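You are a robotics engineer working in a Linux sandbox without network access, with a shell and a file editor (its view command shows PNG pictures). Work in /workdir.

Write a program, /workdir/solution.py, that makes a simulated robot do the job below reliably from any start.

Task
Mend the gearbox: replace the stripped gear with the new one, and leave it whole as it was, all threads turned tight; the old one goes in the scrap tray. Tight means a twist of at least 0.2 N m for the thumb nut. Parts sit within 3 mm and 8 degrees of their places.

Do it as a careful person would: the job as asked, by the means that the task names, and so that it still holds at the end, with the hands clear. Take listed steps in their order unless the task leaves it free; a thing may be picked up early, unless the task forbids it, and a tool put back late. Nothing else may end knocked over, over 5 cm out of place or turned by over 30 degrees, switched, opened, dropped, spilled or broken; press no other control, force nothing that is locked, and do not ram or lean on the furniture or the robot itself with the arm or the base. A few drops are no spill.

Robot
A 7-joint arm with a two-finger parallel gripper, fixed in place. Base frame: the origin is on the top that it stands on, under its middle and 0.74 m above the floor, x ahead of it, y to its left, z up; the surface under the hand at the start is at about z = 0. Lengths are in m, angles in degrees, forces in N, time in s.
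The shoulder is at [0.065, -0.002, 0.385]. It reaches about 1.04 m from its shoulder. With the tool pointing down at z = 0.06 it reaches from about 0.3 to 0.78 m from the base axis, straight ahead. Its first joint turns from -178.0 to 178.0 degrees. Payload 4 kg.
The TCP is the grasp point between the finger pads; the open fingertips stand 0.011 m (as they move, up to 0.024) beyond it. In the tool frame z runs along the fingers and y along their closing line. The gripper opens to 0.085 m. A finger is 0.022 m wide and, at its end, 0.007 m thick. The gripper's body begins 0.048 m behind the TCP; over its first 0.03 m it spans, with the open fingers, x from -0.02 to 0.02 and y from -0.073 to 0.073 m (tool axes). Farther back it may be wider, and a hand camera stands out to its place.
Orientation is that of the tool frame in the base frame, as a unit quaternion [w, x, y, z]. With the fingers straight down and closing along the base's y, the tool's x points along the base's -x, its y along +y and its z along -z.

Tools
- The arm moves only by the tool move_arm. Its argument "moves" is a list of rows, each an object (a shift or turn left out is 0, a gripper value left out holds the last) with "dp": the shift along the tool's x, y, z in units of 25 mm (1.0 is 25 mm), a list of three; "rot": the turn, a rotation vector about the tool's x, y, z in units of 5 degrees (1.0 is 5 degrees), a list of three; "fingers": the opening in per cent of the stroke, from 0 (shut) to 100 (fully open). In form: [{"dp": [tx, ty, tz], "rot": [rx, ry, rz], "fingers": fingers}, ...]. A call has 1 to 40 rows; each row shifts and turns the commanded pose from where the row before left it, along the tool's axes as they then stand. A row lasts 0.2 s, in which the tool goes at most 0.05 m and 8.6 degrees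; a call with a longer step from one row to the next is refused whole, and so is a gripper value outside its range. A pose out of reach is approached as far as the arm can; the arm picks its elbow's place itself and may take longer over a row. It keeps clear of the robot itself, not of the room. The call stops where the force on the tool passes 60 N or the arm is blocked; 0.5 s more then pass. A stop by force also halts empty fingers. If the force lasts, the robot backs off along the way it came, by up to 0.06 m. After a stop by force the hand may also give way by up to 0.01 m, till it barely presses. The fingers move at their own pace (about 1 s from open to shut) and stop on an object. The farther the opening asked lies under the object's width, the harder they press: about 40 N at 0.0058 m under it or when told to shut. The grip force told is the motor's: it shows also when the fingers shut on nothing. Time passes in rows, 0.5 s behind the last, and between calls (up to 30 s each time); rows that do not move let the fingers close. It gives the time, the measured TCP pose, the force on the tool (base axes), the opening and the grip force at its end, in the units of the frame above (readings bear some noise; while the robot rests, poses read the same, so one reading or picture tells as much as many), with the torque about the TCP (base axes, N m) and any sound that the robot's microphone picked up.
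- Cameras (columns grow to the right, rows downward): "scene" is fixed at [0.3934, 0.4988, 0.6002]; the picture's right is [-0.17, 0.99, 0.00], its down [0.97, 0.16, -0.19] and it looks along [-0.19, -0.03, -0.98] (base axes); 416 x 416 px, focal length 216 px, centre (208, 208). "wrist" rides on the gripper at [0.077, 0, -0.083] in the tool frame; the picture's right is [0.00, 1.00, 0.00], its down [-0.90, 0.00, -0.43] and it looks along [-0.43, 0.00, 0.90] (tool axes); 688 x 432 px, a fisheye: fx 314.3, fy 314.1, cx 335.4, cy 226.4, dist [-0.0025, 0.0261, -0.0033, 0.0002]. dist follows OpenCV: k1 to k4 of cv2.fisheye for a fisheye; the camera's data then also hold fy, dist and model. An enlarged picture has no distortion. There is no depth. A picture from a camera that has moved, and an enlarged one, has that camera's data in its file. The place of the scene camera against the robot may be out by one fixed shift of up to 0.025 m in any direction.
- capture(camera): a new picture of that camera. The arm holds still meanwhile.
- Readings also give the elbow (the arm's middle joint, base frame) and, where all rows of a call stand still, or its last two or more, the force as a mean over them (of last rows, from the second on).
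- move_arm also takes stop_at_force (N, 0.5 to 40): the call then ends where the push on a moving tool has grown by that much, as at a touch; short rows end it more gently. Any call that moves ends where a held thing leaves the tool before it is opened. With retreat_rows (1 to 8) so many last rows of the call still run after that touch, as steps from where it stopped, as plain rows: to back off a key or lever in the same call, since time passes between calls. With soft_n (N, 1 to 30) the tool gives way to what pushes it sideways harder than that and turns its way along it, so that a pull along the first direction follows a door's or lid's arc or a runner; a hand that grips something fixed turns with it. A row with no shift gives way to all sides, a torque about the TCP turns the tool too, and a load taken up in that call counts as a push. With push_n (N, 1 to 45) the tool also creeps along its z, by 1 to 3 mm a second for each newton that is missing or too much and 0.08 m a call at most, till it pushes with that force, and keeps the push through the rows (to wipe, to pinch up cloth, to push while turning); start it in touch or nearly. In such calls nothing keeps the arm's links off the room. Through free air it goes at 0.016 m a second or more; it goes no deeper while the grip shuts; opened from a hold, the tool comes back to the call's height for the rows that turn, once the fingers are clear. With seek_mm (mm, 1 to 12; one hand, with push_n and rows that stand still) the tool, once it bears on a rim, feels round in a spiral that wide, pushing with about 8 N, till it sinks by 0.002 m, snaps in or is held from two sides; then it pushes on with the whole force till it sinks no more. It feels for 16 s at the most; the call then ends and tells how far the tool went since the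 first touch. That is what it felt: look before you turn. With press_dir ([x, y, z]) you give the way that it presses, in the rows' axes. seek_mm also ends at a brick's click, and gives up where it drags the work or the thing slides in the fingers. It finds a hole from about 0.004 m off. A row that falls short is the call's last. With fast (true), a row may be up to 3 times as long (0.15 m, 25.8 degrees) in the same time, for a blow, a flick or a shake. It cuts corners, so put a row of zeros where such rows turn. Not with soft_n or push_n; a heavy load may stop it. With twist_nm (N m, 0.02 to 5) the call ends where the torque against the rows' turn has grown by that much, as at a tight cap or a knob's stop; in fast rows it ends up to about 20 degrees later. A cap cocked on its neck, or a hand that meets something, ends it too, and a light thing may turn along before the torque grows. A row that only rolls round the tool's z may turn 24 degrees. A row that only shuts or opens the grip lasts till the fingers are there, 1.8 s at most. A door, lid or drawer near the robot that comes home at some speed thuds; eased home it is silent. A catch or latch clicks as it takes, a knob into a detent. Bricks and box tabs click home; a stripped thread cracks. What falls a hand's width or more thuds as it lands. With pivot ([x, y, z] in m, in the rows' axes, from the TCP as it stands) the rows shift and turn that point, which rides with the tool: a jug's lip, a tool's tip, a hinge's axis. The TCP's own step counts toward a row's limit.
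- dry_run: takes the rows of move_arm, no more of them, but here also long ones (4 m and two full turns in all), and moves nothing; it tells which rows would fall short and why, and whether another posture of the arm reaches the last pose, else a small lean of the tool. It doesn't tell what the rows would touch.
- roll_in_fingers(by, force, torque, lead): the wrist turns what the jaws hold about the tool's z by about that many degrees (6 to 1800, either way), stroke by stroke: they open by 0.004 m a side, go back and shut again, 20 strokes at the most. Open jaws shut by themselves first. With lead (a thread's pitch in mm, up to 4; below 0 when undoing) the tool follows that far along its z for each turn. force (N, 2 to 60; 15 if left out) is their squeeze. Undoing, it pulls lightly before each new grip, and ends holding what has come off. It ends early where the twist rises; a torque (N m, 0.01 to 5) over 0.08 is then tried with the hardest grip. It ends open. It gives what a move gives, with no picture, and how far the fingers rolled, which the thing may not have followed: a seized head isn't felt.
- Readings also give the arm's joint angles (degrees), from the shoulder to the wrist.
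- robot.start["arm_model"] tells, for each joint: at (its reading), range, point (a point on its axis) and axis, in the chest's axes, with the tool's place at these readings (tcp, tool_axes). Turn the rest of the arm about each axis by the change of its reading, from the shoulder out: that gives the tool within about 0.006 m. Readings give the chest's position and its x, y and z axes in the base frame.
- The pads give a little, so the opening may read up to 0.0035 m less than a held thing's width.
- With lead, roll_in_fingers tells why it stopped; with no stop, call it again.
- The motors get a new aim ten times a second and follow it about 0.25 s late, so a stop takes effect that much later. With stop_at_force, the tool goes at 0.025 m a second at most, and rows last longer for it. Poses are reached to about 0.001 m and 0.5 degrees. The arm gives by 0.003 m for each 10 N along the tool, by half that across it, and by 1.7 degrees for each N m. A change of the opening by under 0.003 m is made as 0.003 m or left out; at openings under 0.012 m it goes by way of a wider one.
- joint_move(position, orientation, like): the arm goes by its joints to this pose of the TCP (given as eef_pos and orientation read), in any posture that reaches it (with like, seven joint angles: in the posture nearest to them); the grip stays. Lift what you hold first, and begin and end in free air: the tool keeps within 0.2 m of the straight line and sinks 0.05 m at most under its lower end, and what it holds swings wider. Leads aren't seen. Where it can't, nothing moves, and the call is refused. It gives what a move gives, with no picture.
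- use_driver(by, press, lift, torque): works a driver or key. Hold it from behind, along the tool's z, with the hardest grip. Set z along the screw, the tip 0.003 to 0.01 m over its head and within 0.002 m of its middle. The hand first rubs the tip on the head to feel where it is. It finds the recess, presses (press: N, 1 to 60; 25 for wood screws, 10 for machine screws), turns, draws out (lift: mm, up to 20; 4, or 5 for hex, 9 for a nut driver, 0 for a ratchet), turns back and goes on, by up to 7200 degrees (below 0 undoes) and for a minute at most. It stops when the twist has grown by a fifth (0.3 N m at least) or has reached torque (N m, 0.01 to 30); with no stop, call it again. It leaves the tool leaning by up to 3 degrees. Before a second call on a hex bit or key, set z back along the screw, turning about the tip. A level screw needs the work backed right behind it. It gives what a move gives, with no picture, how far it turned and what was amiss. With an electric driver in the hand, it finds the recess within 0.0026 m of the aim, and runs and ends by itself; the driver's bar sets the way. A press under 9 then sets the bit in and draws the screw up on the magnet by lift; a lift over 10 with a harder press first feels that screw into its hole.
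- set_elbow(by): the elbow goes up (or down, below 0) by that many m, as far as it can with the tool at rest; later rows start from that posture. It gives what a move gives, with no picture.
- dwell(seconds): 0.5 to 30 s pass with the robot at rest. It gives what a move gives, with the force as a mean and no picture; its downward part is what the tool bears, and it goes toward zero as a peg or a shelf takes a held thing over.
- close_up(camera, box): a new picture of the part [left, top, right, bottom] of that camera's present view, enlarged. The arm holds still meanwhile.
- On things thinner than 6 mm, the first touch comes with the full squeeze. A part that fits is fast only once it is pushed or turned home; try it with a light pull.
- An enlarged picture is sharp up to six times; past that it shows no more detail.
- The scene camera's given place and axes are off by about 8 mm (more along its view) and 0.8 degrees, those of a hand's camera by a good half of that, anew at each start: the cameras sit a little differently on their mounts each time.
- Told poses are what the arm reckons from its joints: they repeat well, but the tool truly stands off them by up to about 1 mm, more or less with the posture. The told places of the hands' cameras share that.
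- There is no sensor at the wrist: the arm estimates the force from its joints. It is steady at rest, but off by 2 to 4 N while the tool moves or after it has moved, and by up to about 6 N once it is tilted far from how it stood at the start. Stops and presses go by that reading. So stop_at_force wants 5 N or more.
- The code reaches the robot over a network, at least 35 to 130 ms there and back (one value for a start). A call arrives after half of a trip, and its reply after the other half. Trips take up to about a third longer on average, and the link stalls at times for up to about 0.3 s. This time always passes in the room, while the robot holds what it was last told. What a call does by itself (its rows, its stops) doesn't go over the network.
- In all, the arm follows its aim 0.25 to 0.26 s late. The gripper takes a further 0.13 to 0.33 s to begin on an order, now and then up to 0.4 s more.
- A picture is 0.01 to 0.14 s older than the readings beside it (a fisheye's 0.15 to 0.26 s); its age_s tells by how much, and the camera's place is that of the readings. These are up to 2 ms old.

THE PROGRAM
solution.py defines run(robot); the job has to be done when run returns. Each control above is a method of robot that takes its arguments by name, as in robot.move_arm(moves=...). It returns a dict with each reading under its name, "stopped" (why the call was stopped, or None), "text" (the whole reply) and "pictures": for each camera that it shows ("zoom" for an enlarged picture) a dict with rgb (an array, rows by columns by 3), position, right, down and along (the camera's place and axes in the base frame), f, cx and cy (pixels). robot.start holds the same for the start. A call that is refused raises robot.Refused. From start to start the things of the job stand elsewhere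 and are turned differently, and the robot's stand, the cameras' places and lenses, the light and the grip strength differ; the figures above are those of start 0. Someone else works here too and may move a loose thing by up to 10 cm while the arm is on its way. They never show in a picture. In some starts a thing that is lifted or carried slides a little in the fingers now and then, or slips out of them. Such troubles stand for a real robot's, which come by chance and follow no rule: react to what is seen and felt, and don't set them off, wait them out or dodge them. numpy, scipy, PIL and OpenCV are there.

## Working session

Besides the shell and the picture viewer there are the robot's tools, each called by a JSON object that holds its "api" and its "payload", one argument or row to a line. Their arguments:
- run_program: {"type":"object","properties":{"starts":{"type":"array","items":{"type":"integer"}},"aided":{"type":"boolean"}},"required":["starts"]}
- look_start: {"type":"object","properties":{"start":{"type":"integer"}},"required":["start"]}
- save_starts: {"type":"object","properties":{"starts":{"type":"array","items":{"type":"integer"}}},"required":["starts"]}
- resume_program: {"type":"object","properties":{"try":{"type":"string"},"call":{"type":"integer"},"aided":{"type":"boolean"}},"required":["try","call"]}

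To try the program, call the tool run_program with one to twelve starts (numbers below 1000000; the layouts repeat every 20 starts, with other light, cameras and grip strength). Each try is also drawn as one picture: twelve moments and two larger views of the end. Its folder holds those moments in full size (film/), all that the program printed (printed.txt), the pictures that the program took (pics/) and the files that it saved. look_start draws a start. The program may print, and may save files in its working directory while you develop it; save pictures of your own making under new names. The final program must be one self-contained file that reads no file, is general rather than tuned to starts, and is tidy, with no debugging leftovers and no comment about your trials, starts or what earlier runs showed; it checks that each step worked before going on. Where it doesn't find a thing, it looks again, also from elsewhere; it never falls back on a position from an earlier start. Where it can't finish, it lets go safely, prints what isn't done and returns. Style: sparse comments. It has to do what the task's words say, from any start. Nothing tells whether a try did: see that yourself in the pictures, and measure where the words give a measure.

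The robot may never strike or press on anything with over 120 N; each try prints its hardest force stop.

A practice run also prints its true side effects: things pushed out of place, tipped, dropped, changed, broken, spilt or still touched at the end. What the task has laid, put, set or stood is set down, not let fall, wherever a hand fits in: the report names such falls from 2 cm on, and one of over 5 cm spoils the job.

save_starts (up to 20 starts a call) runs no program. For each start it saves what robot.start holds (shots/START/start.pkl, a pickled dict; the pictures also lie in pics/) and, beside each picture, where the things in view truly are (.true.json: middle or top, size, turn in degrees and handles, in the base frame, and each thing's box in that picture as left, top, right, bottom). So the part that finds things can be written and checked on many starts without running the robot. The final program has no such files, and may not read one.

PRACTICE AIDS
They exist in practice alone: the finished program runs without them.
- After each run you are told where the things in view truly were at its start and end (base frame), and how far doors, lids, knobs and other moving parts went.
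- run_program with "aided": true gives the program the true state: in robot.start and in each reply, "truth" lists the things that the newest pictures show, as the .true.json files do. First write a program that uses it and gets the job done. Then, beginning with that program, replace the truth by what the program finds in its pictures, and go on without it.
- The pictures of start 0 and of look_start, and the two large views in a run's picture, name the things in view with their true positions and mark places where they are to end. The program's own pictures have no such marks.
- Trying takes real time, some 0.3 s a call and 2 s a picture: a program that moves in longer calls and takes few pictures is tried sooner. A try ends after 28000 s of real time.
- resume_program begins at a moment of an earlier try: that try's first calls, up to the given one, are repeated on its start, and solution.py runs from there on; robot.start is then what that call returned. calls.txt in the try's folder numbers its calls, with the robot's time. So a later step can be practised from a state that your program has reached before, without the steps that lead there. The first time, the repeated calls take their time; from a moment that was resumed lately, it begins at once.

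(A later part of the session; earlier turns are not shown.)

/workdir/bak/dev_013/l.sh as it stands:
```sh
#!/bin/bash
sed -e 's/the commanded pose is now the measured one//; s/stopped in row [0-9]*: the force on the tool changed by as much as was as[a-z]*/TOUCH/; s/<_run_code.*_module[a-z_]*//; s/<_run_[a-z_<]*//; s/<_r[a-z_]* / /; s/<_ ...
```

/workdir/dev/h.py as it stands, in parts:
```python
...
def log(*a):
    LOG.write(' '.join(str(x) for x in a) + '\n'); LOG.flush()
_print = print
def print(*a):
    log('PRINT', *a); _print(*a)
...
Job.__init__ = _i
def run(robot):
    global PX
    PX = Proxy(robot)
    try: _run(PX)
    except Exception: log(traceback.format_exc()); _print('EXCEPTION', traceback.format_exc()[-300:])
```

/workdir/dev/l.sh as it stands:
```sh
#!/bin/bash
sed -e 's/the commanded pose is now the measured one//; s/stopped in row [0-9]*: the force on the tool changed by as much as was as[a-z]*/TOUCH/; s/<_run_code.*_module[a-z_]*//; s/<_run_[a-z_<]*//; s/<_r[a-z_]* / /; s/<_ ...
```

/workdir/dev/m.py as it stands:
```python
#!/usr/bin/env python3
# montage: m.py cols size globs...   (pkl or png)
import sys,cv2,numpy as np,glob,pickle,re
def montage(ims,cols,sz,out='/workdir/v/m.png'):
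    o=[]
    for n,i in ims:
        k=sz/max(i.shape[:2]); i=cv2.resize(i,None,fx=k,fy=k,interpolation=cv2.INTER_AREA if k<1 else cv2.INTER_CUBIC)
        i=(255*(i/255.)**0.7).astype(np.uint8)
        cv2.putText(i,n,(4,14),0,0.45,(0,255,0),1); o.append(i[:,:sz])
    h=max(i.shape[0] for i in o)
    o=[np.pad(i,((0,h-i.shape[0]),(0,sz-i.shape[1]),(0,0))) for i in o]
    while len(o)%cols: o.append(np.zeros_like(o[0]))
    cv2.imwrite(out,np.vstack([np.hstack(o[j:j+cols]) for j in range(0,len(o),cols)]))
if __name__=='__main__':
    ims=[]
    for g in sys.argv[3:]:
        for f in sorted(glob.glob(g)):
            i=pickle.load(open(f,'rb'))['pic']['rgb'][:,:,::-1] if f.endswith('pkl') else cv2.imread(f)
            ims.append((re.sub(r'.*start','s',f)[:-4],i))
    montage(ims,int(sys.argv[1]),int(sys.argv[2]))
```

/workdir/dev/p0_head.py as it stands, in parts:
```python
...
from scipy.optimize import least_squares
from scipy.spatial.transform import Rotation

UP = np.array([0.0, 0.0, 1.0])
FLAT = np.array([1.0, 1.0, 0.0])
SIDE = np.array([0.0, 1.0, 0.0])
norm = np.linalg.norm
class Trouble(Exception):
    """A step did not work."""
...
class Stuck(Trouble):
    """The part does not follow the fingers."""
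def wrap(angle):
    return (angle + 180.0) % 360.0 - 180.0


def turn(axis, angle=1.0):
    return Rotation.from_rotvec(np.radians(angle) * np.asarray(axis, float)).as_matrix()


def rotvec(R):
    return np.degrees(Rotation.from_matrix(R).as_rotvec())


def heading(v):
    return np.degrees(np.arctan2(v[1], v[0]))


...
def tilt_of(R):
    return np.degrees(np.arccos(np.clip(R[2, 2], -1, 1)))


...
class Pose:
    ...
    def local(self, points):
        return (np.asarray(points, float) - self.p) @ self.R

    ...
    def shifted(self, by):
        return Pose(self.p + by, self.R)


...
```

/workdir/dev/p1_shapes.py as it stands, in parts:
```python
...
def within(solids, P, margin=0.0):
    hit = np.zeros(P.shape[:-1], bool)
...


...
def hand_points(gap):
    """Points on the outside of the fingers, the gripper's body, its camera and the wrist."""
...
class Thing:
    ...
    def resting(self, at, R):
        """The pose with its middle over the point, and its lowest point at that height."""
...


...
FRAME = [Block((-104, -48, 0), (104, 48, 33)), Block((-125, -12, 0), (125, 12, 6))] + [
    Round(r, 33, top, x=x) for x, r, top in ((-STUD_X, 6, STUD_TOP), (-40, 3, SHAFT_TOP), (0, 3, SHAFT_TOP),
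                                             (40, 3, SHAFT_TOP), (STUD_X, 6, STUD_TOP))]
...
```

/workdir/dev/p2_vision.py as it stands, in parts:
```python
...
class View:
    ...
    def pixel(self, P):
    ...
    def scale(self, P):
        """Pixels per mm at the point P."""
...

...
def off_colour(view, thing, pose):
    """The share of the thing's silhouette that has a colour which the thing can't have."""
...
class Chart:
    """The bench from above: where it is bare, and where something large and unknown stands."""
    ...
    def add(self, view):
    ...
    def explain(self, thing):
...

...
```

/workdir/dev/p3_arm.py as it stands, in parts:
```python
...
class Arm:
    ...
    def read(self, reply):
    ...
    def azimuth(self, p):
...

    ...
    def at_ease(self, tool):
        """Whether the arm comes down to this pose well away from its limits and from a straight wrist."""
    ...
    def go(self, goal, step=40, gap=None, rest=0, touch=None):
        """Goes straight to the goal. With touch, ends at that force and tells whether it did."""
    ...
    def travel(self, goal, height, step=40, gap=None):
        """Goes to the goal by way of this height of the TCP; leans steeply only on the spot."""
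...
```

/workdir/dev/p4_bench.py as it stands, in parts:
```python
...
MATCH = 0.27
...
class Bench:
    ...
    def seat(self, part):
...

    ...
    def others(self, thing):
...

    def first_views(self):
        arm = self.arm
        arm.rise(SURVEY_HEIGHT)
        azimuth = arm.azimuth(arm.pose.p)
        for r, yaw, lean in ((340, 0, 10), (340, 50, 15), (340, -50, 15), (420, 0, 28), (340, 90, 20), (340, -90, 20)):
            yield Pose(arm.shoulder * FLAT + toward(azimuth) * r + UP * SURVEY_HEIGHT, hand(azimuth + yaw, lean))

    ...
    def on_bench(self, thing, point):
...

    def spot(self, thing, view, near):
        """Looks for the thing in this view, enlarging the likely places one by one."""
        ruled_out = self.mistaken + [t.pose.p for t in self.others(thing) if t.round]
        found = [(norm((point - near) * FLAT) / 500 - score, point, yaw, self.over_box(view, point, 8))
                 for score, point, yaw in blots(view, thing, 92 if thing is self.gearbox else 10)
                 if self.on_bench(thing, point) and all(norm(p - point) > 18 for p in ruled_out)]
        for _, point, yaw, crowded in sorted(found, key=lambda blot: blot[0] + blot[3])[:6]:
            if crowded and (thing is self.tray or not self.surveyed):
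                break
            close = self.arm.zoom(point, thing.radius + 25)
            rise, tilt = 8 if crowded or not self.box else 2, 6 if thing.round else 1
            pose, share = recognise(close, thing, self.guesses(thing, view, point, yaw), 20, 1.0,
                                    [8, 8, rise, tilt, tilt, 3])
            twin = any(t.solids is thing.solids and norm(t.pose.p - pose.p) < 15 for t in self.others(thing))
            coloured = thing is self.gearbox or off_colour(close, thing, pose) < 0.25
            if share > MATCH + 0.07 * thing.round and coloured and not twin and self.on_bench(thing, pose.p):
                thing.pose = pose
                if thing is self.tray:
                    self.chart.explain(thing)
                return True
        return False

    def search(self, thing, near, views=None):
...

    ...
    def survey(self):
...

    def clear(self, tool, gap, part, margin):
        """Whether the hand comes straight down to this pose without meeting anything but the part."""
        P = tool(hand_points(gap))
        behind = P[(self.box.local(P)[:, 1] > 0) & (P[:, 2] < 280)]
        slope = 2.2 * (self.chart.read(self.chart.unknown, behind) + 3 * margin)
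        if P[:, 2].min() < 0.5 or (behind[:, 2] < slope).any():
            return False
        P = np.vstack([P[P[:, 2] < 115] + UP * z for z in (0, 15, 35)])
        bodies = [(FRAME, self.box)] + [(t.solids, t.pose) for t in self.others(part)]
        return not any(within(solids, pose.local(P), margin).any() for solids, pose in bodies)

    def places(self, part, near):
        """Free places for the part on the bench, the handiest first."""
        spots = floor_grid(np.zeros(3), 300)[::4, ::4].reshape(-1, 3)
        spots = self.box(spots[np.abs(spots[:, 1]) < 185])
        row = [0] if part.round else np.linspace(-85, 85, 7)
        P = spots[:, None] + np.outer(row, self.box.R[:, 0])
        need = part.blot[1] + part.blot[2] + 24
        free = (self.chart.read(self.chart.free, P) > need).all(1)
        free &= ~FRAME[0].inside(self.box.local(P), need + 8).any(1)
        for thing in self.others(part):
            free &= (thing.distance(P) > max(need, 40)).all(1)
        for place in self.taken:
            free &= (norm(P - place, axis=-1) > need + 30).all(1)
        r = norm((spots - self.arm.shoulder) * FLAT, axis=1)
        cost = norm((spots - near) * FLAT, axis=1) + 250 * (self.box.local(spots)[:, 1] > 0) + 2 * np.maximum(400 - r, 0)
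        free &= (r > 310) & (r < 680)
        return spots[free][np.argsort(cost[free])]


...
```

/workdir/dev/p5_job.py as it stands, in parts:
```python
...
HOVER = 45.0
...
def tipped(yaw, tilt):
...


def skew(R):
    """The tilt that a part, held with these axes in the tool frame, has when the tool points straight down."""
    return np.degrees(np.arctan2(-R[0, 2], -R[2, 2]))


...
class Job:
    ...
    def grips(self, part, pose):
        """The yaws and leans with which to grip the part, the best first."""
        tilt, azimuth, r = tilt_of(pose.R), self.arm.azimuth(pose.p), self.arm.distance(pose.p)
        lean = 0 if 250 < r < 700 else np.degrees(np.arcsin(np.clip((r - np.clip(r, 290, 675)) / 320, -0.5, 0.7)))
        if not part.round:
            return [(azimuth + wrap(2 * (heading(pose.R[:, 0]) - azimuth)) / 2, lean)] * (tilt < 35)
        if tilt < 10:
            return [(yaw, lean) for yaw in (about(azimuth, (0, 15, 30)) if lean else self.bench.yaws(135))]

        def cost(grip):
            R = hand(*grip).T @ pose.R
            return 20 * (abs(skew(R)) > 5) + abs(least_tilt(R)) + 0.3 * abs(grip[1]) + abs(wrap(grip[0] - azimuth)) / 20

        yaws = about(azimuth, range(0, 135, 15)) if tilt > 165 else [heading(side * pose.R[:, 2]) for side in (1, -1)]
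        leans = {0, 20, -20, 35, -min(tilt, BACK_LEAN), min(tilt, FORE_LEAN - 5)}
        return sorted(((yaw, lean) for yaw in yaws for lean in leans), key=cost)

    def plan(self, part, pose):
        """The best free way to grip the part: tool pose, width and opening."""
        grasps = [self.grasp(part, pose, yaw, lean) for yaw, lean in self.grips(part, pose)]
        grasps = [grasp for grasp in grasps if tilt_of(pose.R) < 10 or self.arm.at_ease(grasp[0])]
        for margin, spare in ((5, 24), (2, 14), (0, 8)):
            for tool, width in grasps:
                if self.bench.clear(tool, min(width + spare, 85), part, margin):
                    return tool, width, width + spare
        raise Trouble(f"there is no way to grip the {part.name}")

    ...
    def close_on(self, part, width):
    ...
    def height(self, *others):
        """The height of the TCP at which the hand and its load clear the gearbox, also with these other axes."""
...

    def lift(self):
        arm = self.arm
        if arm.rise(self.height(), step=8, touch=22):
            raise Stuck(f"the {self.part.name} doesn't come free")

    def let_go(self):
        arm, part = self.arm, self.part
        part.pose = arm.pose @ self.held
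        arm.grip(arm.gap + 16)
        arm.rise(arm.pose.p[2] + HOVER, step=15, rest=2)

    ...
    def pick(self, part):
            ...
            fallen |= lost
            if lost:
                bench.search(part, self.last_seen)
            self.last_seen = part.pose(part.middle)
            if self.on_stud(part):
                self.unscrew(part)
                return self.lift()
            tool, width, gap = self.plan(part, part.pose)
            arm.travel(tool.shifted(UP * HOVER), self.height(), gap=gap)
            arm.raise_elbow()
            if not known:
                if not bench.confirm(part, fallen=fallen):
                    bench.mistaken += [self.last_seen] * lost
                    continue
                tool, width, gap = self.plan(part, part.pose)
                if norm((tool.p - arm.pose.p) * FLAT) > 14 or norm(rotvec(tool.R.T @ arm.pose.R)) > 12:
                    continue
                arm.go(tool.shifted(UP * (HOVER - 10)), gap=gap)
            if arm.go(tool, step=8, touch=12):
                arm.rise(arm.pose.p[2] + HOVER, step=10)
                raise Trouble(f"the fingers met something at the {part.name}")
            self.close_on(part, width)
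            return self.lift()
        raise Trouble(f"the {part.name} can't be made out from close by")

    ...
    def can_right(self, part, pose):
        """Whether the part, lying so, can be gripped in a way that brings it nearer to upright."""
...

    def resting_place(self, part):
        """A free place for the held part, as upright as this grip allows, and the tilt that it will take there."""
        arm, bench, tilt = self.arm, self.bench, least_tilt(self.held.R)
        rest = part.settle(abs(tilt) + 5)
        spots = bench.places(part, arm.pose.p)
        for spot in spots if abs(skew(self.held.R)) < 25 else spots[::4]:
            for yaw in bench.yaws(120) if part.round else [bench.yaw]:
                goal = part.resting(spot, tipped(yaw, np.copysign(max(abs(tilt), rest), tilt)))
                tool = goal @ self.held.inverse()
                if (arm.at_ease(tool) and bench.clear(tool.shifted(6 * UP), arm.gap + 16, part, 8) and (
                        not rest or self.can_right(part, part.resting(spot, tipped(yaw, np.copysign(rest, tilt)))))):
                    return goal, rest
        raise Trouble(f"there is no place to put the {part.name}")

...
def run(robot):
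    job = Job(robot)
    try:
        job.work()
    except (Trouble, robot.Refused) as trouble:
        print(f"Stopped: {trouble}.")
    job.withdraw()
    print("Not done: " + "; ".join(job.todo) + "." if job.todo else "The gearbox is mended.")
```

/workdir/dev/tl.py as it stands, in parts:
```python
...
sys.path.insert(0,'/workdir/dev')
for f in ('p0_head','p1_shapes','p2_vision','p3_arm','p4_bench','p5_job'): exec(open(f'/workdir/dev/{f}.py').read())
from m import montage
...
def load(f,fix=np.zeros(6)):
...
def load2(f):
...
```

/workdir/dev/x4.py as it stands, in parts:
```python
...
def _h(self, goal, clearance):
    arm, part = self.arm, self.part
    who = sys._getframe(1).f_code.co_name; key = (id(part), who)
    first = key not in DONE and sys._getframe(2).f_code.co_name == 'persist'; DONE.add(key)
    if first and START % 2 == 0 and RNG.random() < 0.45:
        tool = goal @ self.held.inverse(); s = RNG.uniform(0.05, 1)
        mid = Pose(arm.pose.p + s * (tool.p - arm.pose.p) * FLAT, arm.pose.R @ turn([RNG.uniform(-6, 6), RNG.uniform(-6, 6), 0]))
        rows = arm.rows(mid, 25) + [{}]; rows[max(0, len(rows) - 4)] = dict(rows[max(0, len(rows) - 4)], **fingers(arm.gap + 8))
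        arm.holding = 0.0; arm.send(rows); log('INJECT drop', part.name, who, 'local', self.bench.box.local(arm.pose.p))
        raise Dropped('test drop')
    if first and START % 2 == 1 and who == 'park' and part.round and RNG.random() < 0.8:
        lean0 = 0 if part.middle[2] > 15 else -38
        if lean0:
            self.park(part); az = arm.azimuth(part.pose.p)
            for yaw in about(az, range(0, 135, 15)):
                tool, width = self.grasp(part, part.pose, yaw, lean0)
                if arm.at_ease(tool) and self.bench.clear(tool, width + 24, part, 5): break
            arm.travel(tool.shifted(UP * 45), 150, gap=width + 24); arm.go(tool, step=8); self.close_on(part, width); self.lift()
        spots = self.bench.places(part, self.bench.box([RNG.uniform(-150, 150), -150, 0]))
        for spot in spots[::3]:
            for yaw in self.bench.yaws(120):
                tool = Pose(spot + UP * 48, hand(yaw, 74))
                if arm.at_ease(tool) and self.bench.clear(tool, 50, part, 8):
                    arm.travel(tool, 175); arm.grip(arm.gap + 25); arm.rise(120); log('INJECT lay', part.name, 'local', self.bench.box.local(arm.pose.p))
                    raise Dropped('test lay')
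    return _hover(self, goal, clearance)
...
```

```bash
cd /workdir && sed -i 's/, lean)\] \* (tilt < 35)/, lean)] if tilt < 35 else []/' dev/p5_job.py
cat > dev/s.sh <<'EOF'
#!/bin/bash
# s.sh run_dir: only sightings, mishaps and grips
grep -E "SEE|PRINT|INJECT|close_on|descend|REFUSED|out of reach, .*row [0-9]* \(|untwist" "$@" | /workdir/dev/l.sh | sed -e 's/dguess \[[^]]*\] //; s/ yaw [-0-9.]* [0-9.]*s//; s/ F \[[^]]*\] Mz [-0-9.]*//; s/{.stop_at_force.: [0-9]*} //; s/<pick<fetch//; s/thumb nut/nut/' | cut -c1-150
EOF
chmod +x dev/s.sh; for s in 10 18 32; do echo == $s; dev/s.sh runs/015_start$s/log.txt | sed -n '/INJECT/,$p' | head -9; done; for s in 2 34; do echo == $s; dev/s.sh runs/015_start$s/log.txt | sed -n '/INJECT/,$p' | head -24; done
```

```text
== 10
INJECT drop nut park local [5.8 -84.1 144.8]
PRINT nut: test drop
 SEE 11 spot nut share 0.42 [514.3 -107.8 69.6] tilt 90 ERR [-86.7 -62.3 60.7] tilt 0
 SEE 13 spot nut share 0.39 [505.1 -108.3 13.2] tilt 91 ERR [-96. -62.8 4.1] tilt 0
PRINT nut: there is no way to grip the thumb nut
 SEE 15 spot nut share 0.42 [512.6 -107.6 46.5] tilt 90 ERR [-88.4 -62.1 37.5] tilt 0
 SEE 17 spot nut share 0.38 [511.5 -108.4 13.5] tilt 91 ERR [-89.6 -62.9 4.4] tilt 0
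 SEE 19 spot nut share 0.28 [494.7 -61.9 107.1] tilt 94 ERR [-106.3 -16.5 97.4] tilt 0
 SEE 20 spot nut share 0.19 [260. 186. 5.6] tilt 54 ERR [-347.5 225.2 1.6] tilt 0
== 18
INJECT drop nut park local [-132.9 -29. 146.2]
PRINT nut: test drop
 SEE 10 spot nut share 0.62 [364.5 -74.9 88.1] tilt 2 ERR [0.3 1.2 -0.4] tilt 0
 SEE 11 spot nut share 0.39 [492.5 -82.5 14.6] tilt 89 ERR [128.5 -15. -82.3] tilt 0
PRINT nut: there is no way to grip the thumb nut
 SEE 13 spot nut share 0.59 [364.4 -75.4 88.1] tilt 1 ERR [0.3 0.6 -0.4] tilt 0
 SEE 14 spot nut share 0.43 [514.2 -106.5 47.5] tilt 89 ERR [150.1 -22. -49.5] tilt 0
 SEE 15 spot nut share 0.40 [602.1 -554.9 13.3] tilt 91 ERR [229.6 -479.4 -83.8] tilt 0
 SEE 17 spot nut share 0.61 [364.4 -75.3 87.9] tilt 2 ERR [0.2 0.9 -0.6] tilt 0
== 32
INJECT drop nut park local [-89.1 -59.4 145.3]
PRINT nut: test drop
 SEE 11 spot nut share 0.48 [7.2 -413.3 49.2] tilt 179 ERR [0.1 -0.4 -1.3] tilt 180
 SEE 12 spot nut share 0.39 [53.3 -472.1 104.6] tilt 92 ERR [37.8 -59.2 62.2] tilt 180
 SEE 13 spot nut share 0.66 [26.9 -586.9 86.3] tilt 1 ERR [1. -0.8 -2.2] tilt 0
 SEE 14 spot nut share 0.42 [22.9 -478.7 101.3] tilt 89 ERR [7.4 -65.7 59.5] tilt 180
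 SEE 15 spot nut share 0.19 [473.5 -696.5 5.1] tilt 47 ERR [453.7 -110.7 -86.] tilt 0
 SEE 17 spot nut share 0.47 [-7.6 -404.1 10.2] tilt 92 ERR [-6.1 8.9 -32.1] tilt 180
PRINT nut: there is no way to grip the thumb nut
== 2
INJECT drop nut park local [-106.8 -13.6 147.]
PRINT nut: test drop
 SEE 10 spot nut share 0.64 [443.4 512.4 17.] tilt 179 ERR [-0.5 0.3 -0.5] tilt 180
 SEE 11 confirm nut share 0.63 [442.3 512.8 18.3] tilt 179 ERR [-1.8 0.9 0.8] tilt 180
83 184 grip<close_on p [435.1 517.8 27.] gap 26.9 q [72 80 4 45 34 70 56] 
 SEE 12 inspect nut share 0.71 [428.6 511.2 67.4] tilt 71 ERR [-1.4 0.2 0.2] tilt 72
94 210 descend<park<fetch p [415. 512.6 21.2] gap 26.9 q [85 84 5 77 86 64 -160] TOUCH 
 SEE 14 spot nut share 0.60 [429.4 520.8 12.7] tilt 89 ERR [-0.1 1. -1.2] tilt 90
 SEE 15 confirm nut share 0.58 [429.5 519.8 13.9] tilt 89 ERR [-0.1 0.1 0.] tilt 90
108 234 grip<close_on p [446.8 519.8 27.7] gap 26.9 q [44 87 -13 20 0 87 -44] 
 SEE 16 inspect nut share 0.59 [440.7 518.5 58.9] tilt 2 ERR [-0.9 -0.4 0.4] tilt 1
116 252 descend<park<fetch p [429.7 519.6 19.4] gap 26.9 q [87 84 11 76 81 57 -158] TOUCH 
 SEE 17 confirm nut share 0.61 [443.7 519.9 0.1] tilt 1 ERR [-0.5 -0.2 -0.4] tilt 0
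127 270 grip<close_on p [444.1 519.5 27.5] gap 26.9 q [49 70 -8 56 9 53 -13] 
 SEE 18 inspect nut share 0.52 [442.6 519.8 60.6] tilt 2 ERR [0.3 0.5 1.] tilt 0
132 282 descend<park p [441.4 519.3 27.5] gap 26.9 q [50 70 -7 56 9 53 -13] TOUCH 
176 391 grip<close_on<unscrew p [311. 203. 125.9] gap 26.9 q [2 47 -52 128 66 39 79] 
 SEE 19 inspect nut share 0.53 [293. 326.3 58.5] tilt 1 ERR [-0. -0.8 0.] tilt 0
183 405 descend<park p [294.9 329.1 27.6] gap 26.9 q [49 52 -7 114 23 14 -16] TOUCH 
== 34
INJECT drop nut park local [-89.8 -88.4 146.4]
PRINT nut: test drop
 SEE 10 spot nut share 0.67 [48.2 -508.6 17.4] tilt 179 ERR [0.3 -1.6 -0.1] tilt 180
 SEE 11 confirm nut share 0.63 [46.9 -507.8 17.7] tilt 178 ERR [-1.2 -1. 0.2] tilt 180
85 189 grip<close_on p [37.9 -510.1 28.1] gap 26.9 q [-116 72 -11 70 -22 62 -40] 
 SEE 12 inspect nut share 0.71 [18.2 -508.2 68.6] tilt 71 ERR [-1. 0.9 0.3] tilt 72
96 214 descend<park<fetch p [6. -506.6 21.7] gap 26.9 q [-135 87 -13 69 -48 72 152] TOUCH 
 SEE 14 spot nut share 0.74 [20. -511.9 13.3] tilt 90 ERR [0.2 -2. -0.6] tilt 90
 SEE 15 confirm nut share 0.70 [19.2 -510.1 13.1] tilt 89 ERR [-0.6 -0.2 -0.8] tilt 90
110 235 grip<close_on p [26.6 -512. 28.2] gap 26.5 q [-111 60 -9 93 -25 29 114] 
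 SEE 16 inspect nut share 0.74 [18.8 -508.8 65.1] tilt 52 ERR [-1.7 0.6 -0.6] tilt 53
118 252 descend<park<fetch p [16.8 -509.2 22.4] gap 26.5 q [-131 78 -13 79 -47 58 150] TOUCH 
 SEE 18 spot nut share 0.64 [19.9 -512.4 5.2] tilt 50 ERR [0.2 -1.9 -0.3] tilt 49
 SEE 19 confirm nut share 0.59 [19.2 -509.9 7.] tilt 50 ERR [-0.5 0.4 1.4] tilt 49
132 273 grip<close_on p [24.1 -511.3 28.9] gap 26.9 q [-112 59 -10 93 -22 29 111] 
 SEE 20 inspect nut share 0.58 [27.4 -510.4 56.9] tilt 2 ERR [-0.8 0.6 -1.6] tilt 1
140 290 descend<park<fetch p [11.3 -508.2 21.6] gap 26.9 q [-133 86 -10 70 -51 74 153] TOUCH 
 SEE 21 confirm nut share 0.62 [26.8 -512.8 1.6] tilt 2 ERR [-0.3 -0.5 1.1] tilt 0
151 306 grip<close_on p [26.1 -512.8 29.2] gap 26.9 q [-88 57 9 92 -15 31 32] 
 SEE 22 inspect nut share 0.55 [26.1 -509.7 58.] tilt 1 ERR [0.1 0.3 0.5] tilt 0
156 318 descend<park p [26.3 -512. 29.1] gap 26.9 q [-87 57 10 92 -15 31 31] TOUCH 
201 439 grip<close_on<unscrew p [126.2 -586.2 125.] gap 26.9 q [-107 66 -52 72 53 66 112] 
 SEE 23 inspect nut share 0.56 [97.2 -660.1 59.7] tilt 0 ERR [0.2 0.9 0.2] tilt 0
208 452 descend<park p [96.7 -661.4 27.5] gap 26.9 q [-92 73 -16 50 18 57 -11] TOUCH 
```

```bash
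cd /workdir && for s in 24 17 35; do echo == $s; dev/s.sh runs/015_start$s/log.txt | grep -v "SEE [0-9] " | grep -B5 -A2 -E "slipped|missed|didn't" | head -34; done
```

```text
== 24
 SEE 21 confirm nut share 0.61 [10.5 -310.6 1.8] tilt 2 ERR [-0.6 -1.3 1.3] tilt 0
110 227 grip<close_on p [10.7 -310.6 29.7] gap 26.7 q [-100 50 -1 131 -27 -2 36] 
 SEE 22 inspect nut share 0.55 [-24.4 -389.9 58.6] tilt 2 ERR [-0.4 -0.7 1.1] tilt 1
116 241 descend<park p [-23.5 -391.4 29.7] gap 26.7 q [-97 51 7 115 -25 13 36] TOUCH 
161 366 grip<close_on<unscrew p [125.5 -586.9 125.7] gap 26.7 q [-108 68 -57 71 57 69 111] 
PRINT nut: it slipped out of the fingers
 SEE 24 spot nut share 0.49 [105.2 -655.3 -1.5] tilt 5 ERR [0. 1. -2.] tilt 180
 SEE 25 confirm nut share 0.66 [104. -656.9 17.3] tilt 179 ERR [-1.1 -0.1 -0.2] tilt 180
 SEE 26 confirm nut share 0.62 [103.5 -657.3 18.] tilt 179 ERR [-1.4 -0.5 0.5] tilt 180
180 396 grip<close_on p [99.4 -659.4 28.3] gap 26.7 q [-95 86 -6 20 -9 85 -50] 
PRINT nut: it slipped out of the fingers
 SEE 28 spot nut share 0.67 [108.4 -666.5 16.9] tilt 179 ERR [0.4 -1.4 -0.6] tilt 180
 SEE 29 confirm nut share 0.65 [107.4 -665.6 17.6] tilt 179 ERR [-0.8 -0.5 0.1] tilt 180
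== 17
174 385 descend<park<fetch p [-53.7 -521.8 18.7] gap 26.9 q [-134 85 0 74 -69 76 160] TOUCH 
 SEE 23 spot nut share 0.63 [-44.8 -529.2 0.1] tilt 3 ERR [0.8 -3.2 -0.4] tilt 0
 SEE 24 confirm nut share 0.63 [-46.3 -526.7 0.5] tilt 1 ERR [-0.3 -0.5 -0.] tilt 0
188 406 grip<close_on p [-46.1 -526.7 29.1] gap 0.0 q [-94 59 11 87 -17 35 25] 
189 408 grip<check_grip<close_on p [-46.1 -526.7 29.1] gap 38.9 q [-94 59 11 87 -17 35 25] 
PRINT nut: the fingers missed the thumb nut
 SEE 26 spot nut share 0.58 [-23. -590.1 0.3] tilt 2 ERR [0.7 -3.1 -0.2] tilt 0
 SEE 27 confirm nut share 0.61 [-24.5 -588. 0.9] tilt 2 ERR [-0.6 -0.8 0.4] tilt 0
== 35
66 161 grip<close_on<unscrew p [362.2 396.5 127.8] gap 26.7 q [22 59 -54 94 56 57 100] 
73 174 descend<park<_h<park p [377.5 469.4 28.6] gap 26.7 q [49 62 -12 79 17 39 -22] TOUCH 
PRINT nut: the arm didn't get there: out of reach
PRINT nut: the arm didn't get there: out of reach
 SEE 11 spot nut share 0.67 [377.7 470.8 -0.1] tilt 1 ERR [-0.2 1. -0.6] tilt 0
 SEE 12 confirm nut share 0.65 [377.7 470.9 0.2] tilt 2 ERR [-0.5 0.9 -0.3] tilt 0
--
 SEE 22 inspect nut share 0.72 [179.3 382.1 66.8] tilt 72 ERR [-1.7 1. -0.5] tilt 72
208 433 descend<park<fetch p [169.9 387.6 20.8] gap 26.7 q [109 86 8 69 34 83 -158] TOUCH 
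 SEE 24 spot nut share 0.60 [182.4 381.4 13.4] tilt 90 ERR [-0.2 0.2 -0.6] tilt 90
 SEE 25 confirm nut share 0.66 [182.5 381.4 13.9] tilt 90 ERR [-0.1 0.2 -0.1] tilt 90
223 458 grip<close_on p [198.1 372.2 27.9] gap 26.7 q [42 56 -16 115 -27 13 125] 
PRINT nut: it slipped out of the fingers
 SEE 27 spot nut share 0.63 [190.2 384.2 0.] tilt 2 ERR [0. 0.3 -0.5] tilt 0
 SEE 28 confirm nut share 0.61 [189.5 384.6 -0.] tilt 2 ERR [-0.8 0.5 -0.5] tilt 0
```

```bash
cd /workdir && cat > dev/slips.py <<'EOF'
"""Where real slips happened and where the part was found next (gearbox frame)."""
import sys,glob,re,numpy as np
for f in sorted(sum([glob.glob(f'/workdir/runs/{a}_start*/log.txt') for a in sys.argv[1:]],[])):
    L=open(f).read().split('\n'); cal=[l for l in L if l.startswith('CAL')]
    if not cal: continue
    m=re.search(r'\] \[([^\]]*)\] (\S+)',cal[0]); c=np.array(m[1].split(),float); a=np.radians(float(m[2]))
    old=[l for l in L if 'SEE' in l and 'scrap tray' in l]
    R=np.array([[np.cos(a),-np.sin(a),0],[np.sin(a),np.cos(a),0],[0,0,1]])
    if c[0]>200: R=R*[-1,-1,1] if R[0,0]>0 else R
    loc=lambda p:((np.array(p.split(),float)-c)@R).round().astype(int)
    for i,l in enumerate(L):
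        if 'slipped out' in l:
            p=re.search(r' p \[([^\]]*)\]',L[i-1])[1]; name=l[6:].split(':')[0]
            s=[k for k in L[i:i+30] if 'SEE' in k and name in k and float(re.search(r'share (\S+)',k)[1])>.34]
            q=re.search(r'share \S+ \[([^\]]*)\] tilt (\d+)',s[0]) if s else None
            print(f.split('/')[-2],name,L[i-1].split()[2][:24],loc(p),'->',*((loc(q[1]),'tilt',q[2],'d',int(np.linalg.norm((loc(q[1])-loc(p))[:2]))) if q else ()))
EOF
python3 dev/slips.py 012 013 015
```

```text
013_start12 blue gear rise<lift<pick<fetch<_ru [ -40 -180  123] -> [ -40 -180   -1] tilt 0 d 0
013_start15 thumb nut travel<hover<park<_run_c [-150  -40   86] -> [-150  -32    6] tilt 51 d 8
013_start16 new gear rise<lift<pick<fetch<_ru [ 45 -87 128] -> [ 42 -86   0] tilt 0 d 3
013_start16 thumb nut travel<hover<mount<_run_ [-87  -7 147] -> [-147 -233   -1] tilt 5 d 233
013_start16 thumb nut hover<park<fetch<_run_co [-172 -122   81] -> [-237  -50   -2] tilt 1 d 97
013_start16 thumb nut descend<park<fetch<_run_ [ -25 -105   40] ->
013_start3 thumb nut travel<hover<park<_run_c [ -90 -100  140] -> [-188 -150   -1] tilt 6 d 110
013_start3 thumb nut rise<lift<pick<fetch<_ru [-169 -159  149] -> [-179 -153   18] tilt 174 d 11
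013_start4 thumb nut travel<hover<park<_run_c [ -90 -100  146] -> [-94 -86   0] tilt 2 d 14
013_start4 blue gear travel<hover<park<_run_c [ 119 -180  151] -> [ 132 -193   -1] tilt 0 d 18
013_start6 blue gear rise<lift<pick<fetch<_ru [-181 -180  114] -> [-185 -180   -1] tilt 0 d 4
013_start7 thumb nut rise<lift<pick<fetch<_ru [174   0  54] -> [173  -1   0] tilt 2 d 1
015_start24 thumb nut travel<hover<_h<park<_ru [150 -40 146] -> [155 -20  -2] tilt 5 d 20
015_start24 thumb nut rise<lift<pick<fetch<_ru [160 -26  72] -> [166 -17  17] tilt 179 d 10
015_start35 thumb nut travel<hover<_h<park<fet [  43 -100  147] -> [  43 -112    0] tilt 2 d 12
```

```bash
cd /workdir && cat > dev/ed.py <<'EOF'
def sub(f, a, b, n=1):
    s = open(f).read(); assert s.count(a) >= 1, (f, a[:60]); open(f, 'w').write(s.replace(a, b) if n == 0 else s.replace(a, b, n))
def between(f, a, b, new):
    s = open(f).read(); i = s.index(a); j = s.index(b, i); open(f, 'w').write(s[:i] + new + s[j:])
P0, P1, P2, P3, P4, P5 = ('/workdir/dev/p%s.py' % n for n in ('0_head', '1_shapes', '2_vision', '3_arm', '4_bench', '5_job'))
EOF
python3 - <<'EOF'
exec(open('/workdir/dev/ed.py').read())
sub(P4, '''    def first_views(self):''', '''    def bodies(self, thing):
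        return [(FRAME, self.box)] * bool(self.box) + [(t.solids, t.pose) for t in self.others(thing)]

    def first_views(self):''')
between(P4, "    def spot(self", "        ruled_out =", '''    def plausible(self, thing, view, pose, share):
        """Whether a match can be this thing: of its colour, outside the others, and not a lookalike behind it."""
        if thing is self.gearbox:
            return share > MATCH
        body = pose(thing.body)
        if any(within(solids, at.local(body), -1.5).mean() > 0.25 for solids, at in self.bodies(thing)):
            return False
        alike = [view.pixel(t.pose(t.body)) for t in self.others(thing) if t.colour == thing.colour]
        behind = alike and (KDTree(np.vstack(alike)).query(view.pixel(body))[0] < 3 * view.scale(pose.p)).mean() > 0.5
        need = 0.52 if behind and thing.round else MATCH + 0.07 * thing.round
        return share > need and off_colour(view, thing, pose) < 0.25 and self.on_bench(thing, pose.p)

    def spot(self, thing, view, near):
        """Looks for the thing in this view, enlarging the likely places one by one."""
''')
between(P4, "            twin = any(", "                thing.pose = pose", "            if self.plausible(thing, close, pose, share):\n")
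sub(P0, "from scipy.spatial.transform", "from scipy.spatial import KDTree\nfrom scipy.spatial.transform")
between(P4, "    def clear(self", "    def places(self", '''    def clear(self, tool, gap, part, margin, above):
        """Whether the hand comes down to this pose, by way of the one above, without meeting anything but the part."""
        P = tool(hand_points(gap))
        behind = P[(self.box.local(P)[:, 1] > 0) & (P[:, 2] < 280)]
        way = above.p - tool.p
        if P[:, 2].min() < 0.5 or any((behind[:, 2] + s[2] < 2.2 * (
                self.chart.read(self.chart.unknown, behind + s) + 3 * margin)).any() for s in (0 * way, way)):
            return False
        P = np.vstack([P + shift for shift in (0 * way, way / 3, way * 2 / 3, way, way + 30 * UP)])
        return not any(within(solids, pose.local(P[P[:, 2] < 115]), margin).any() for solids, pose in self.bodies(part))

''')
sub(P4, '''        cost = norm((spots - near) * FLAT, axis=1) + 250 * (self.box.local(spots)[:, 1] > 0) + 2 * np.maximum(400 - r, 0)
''', '''        cost = norm((spots - near) * FLAT, axis=1) + 200 * (self.box.local(spots)[:, 1] > 40)
        cost += 2 * np.maximum(400 - r, 0) + 2 * np.maximum(self.chart.read(self.chart.unknown, spots) + 125, 0)
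''')
sub(P5, "def skew(R):", '''def backed(tool, by=HOVER):
    return tool.shifted(8 * UP - (by - 8) * tool.R[:, 2])


def skew(R):''')
sub(P5, "min(width + spare, 85), part, margin):", "min(width + spare, 85), part, margin, backed(tool)):")
sub(P5, '''                if (arm.at_ease(tool) and bench.clear(tool.shifted(6 * UP), arm.gap + 16, part, 8) and (
                        not rest or self.can_right(part, part.resting(spot, tipped(yaw, np.copysign(rest, tilt)))))):
                    return goal, rest
''', '''                if not arm.at_ease(tool) or not bench.clear(tool.shifted(6 * UP), arm.gap + 16, part, 8,
                                                            tool.shifted(HOVER * UP)):
                    continue
                if not rest or self.can_right(part, part.resting(spot, tipped(yaw, np.copysign(rest, tilt)))):
                    return goal, rest
''')
sub(P5, "arm.travel(tool.shifted(UP * HOVER), self.height(), gap=gap)", "arm.travel(backed(tool), self.height(), gap=gap)")
between(P5, "                if norm((tool.p - arm.pose.p) * FLAT) > 14", '''        raise Trouble(f"the {part.name} can't be made out''', '''                if norm(backed(tool).p - arm.pose.p) > 16 or norm(rotvec(tool.R.T @ arm.pose.R)) > 12:
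                    continue
                arm.go(backed(tool, HOVER - 10), gap=gap)
            try:
                if arm.go(tool, step=8, touch=12):
                    raise Trouble(f"the fingers met something at the {part.name}")
                self.close_on(part, width)
            except Trouble:
                arm.go(backed(arm.pose), step=10, touch=22)
                raise
            if tilt_of(-tool.R) > 10:
                self.pull(arm.aim.shifted(8 * UP))
                self.pull(backed(tool))
            return self.lift()
''')
between(P5, "    def lift(self):", "    def let_go(self):", '''    def pull(self, goal):
        if self.arm.go(goal, step=8, touch=22):
            raise Stuck(f"the {self.part.name} doesn't come free")

    def lift(self):
        short = self.height() - self.arm.aim.p[2]
        if short > 2:
            self.pull(self.arm.aim.shifted(short * UP))

''')
sub(P5, "    except (Trouble, robot.Refused) as trouble:\n        print(f\"Stopped", "    except Exception as trouble:\n        print(f\"Stopped")
sub('/workdir/dev/h.py', "def run(robot):\n    global PX", '''_work0 = Job.work
def _w(self):
    try: _work0(self)
    except Trouble: raise
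    except Exception: log(traceback.format_exc()); _print('EXCEPTION', traceback.format_exc()[-300:]); raise
Job.work = _w
def run(robot):
    global PX''')
sub('/workdir/dev/x4.py', "part, 5): break", "part, 5, backed(tool)): break")
sub('/workdir/dev/x4.py', "part, 8):", "part, 8, backed(tool)):")
EOF
cat > dev/off.py <<'EOF'
exec(open('/workdir/dev/tl.py').read())
def offline(run):
    """A Job with the chart and the things of a saved run, as after the survey."""
    n=int(run.split('start')[-1])%20
    class R_: start=pickle.load(open('/workdir/shots/0/start.pkl','rb')); Refused=KeyError
    job=Job(R_); b=job.bench; V=[load2(f) for f in sorted(glob.glob(f'/workdir/runs/{run}/*.pkl'))[:14]]
    V=[v for v in V if v.d['box']]; b.box=Pose(*V[0].d['box']); az=job.arm.azimuth(b.box.p); b.yaw=az+wrap(2*(heading(b.box.R[:,0])-az))/2
    b.chart=Chart(b.box); job.arm.fix=V[0].d['fix']
    for p in b.fitted: p.pose=b.seat(p)
    for v in [v for v in V if 'wide' in v.name][:2]: b.chart.add(v)
    for v in V:
        for t in (b.tray,b.new):
            if v.d.get('name')==t.name and t.pose is None and v.d['share']>.34 and 'spot' in v.name: t.pose=v.fit
    b.chart.explain(b.tray); b.surveyed=True
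    return job
EOF
cat > dev/t16.py <<'EOF'
exec(open('/workdir/dev/off.py').read())
import multiprocessing as mp
for run in ('015_start10','015_start18','015_start32'):
    job=offline(run); b=job.bench; nut=b.nuts[1 if run[-2:]=='10' else 0]; nut.pose=None
    if run[-2:]=='10': b.nuts[0].pose=None
    for f in sorted(glob.glob(f'runs/{run}/*spot_thumb*.pkl'))[:16]:
        v=load2(f); print(int(bool(b.plausible(nut,v,v.fit,v.d['share']))),'%.2f'%v.d['share'],b.box.local(v.fit.p).astype(int),end=' | ')
    print()
job=offline('015_start32'); b=job.bench; nut=b.nuts[0]; nut.pose=None
def one(a):
    x,y=a; out=''
    for R in (np.eye(3),turn(SIDE,180),turn(UP,(x*7+y*13)%360)@turn(SIDE,90)):
        z=33 if abs(x)<104 and abs(y)<48 else 0
        pose=nut.resting(b.box([x,y,z]),R)
        if any(within(s,p.local(pose(nut.skin)),-.3).any() for s,p in b.bodies(nut)): out+=' '; continue
        try: job.plan(nut,pose); out+='.'
        except Trouble: out+='X'
    return out
xs=range(-140,141,14); ys=range(130,-91,-10)
t0=time.time()
with mp.Pool(8) as P: res=P.map(one,[(x,y) for y in ys for x in xs])
for i,y in enumerate(ys): print('%4d'%y,*[''.join(r[k] for r in res[i*len(xs):(i+1)*len(xs)])+'  |' for k in range(3)])
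print(time.time()-t0)
EOF
nproc; OMP_NUM_THREADS=1 python3 dev/t16.py
```

```text
2
0 0.42 [-64  31  69] | 0 0.39 [-55  31  13] | 0 0.42 [-62  30  46] | 0 0.38 [-61  31  13] | 0 0.28 [-44 -14 107] | 0 0.19 [ 190 -262    5] | 0 0.26 [-43  34  74] | 0 0.25 [-41  33  76] | 0 0.42 [-519 -647   13] | 0 0.40 [-61  31  12] | 0 0.40 [-64  31  69] | 0 0.42 [-500 -661   13] | 0 0.38 [-61  31  12] | 0 0.41 [-62  30  47] | 0 0.38 [-516 -642   13] | 0 0.36 [-60  31  12] | 
0 0.62 [85  0 88] | 0 0.39 [-42   7  14] | 0 0.59 [86  0 88] | 0 0.43 [-63  31  47] | 0 0.40 [-152  479   13] | 0 0.61 [86  0 87] | 0 0.39 [-60  31  48] | 0 0.39 [-169  456   13] | 0 0.40 [-35  -4  73] | 0 0.61 [86  0 87] | 0 0.32 [-44 -13 100] | 0 0.25 [-41  38  48] | 0 0.28 [-40  26  60] | 0 0.57 [85  0 88] | 0 0.63 [86  0 88] | 0 0.23 [-48 -33  82] | 
0 0.48 [-86 -18  49] | 0 0.39 [-27  27 104] | 0 0.66 [86  0 86] | 0 0.42 [-21  -3 101] | 0 0.19 [198 446   5] | 0 0.47 [-96 -33  10] | 0 0.31 [-101  -21   10] | 0 0.38 [-45  31  50] | 0 0.67 [86  0 86] | 0 0.42 [-25  -4  77] | 0 0.44 [-86 -19  51] | 0 0.66 [88  0 84] | 0 0.30 [-35  26 102] | 0 0.39 [-23  -3  99] | 0 0.24 [-55  15  15] | 0 0.55 [87  0 88] | 
 130 .....................  | .....................  | XX.X.X.X.............  |
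 120 .....................  | .....................  | .X...................  |
 110 .....................  | .....................  | X.X..................  |
 100 .....................  | .....................  | .....................  |
  90 .....................  | .....................  | ........X............  |
  80 .....................  | .....................  | ..X.X.X.XX.X.X.X.X...  |
  70 .....................  | .....................  | X.XXXXXX.X.XXXXXX.X..  |
  60 ...               ...  | ...               ...  | .X. X X  XX  X X X.X.  |
  50 ..                 ..  | ..                 ..  | .X                X..  |
  40 .. ....XX.XXXXXX.. ..  | .. XXXXXXXXXXXXXXX ..  | XX .X.XXXXXX.XXXX. XX  |
  30 XX .XXXXXXXXXXXXX. X.  | .X XXXXXXXXXXXXXXX X.  | XX X.X.        XX. X.  |
  20 XX XXXX  XXXXXXXXX X.  | XX XXXX  XXXXXXXXX X.  | X  X.X           X  X  |
  10 .X   X   XXXXXXX   X.  | .X   X   XXXXXXX   X.  | .                  .X  |
   0 XX        X   X    ..  | XX        X   X    X.  | X                   .  |
 -10 .X   X   XXXXXXX   X.  | .X   X   XXXXXXX   X.  | X                   X  |
 -20 XX XXXX  XXXXXXXXX X.  | .X XXXX  XXXXXXXXX X.  | X  .X          XXX XX  |
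 -30 XX .XXXXXXXXXXXXX. X.  | .X XXXXXXXXXXXXXXX X.  | XX .XX         X.X X.  |
 -40 .. ....XX.XXXXXX.. ..  | .. XXXXXXXXXXXXXXX ..  | .X X.X.XXXXXXXXXX. X.  |
 -50 ..                 ..  | ..                 ..  | .X                 .X  |
 -60 ...               ...  | ...               ...  | X.X. X X X  XX  X XX.  |
 -70 .....................  | .....................  | ....XXXXXX.X.X.XXX.X.  |
 -80 .....................  | .....................  | ...X.X.X.XX.X.X.X.X..  |
 -90 .....................  | .....................  | .....................  |
155.6311113834381
```

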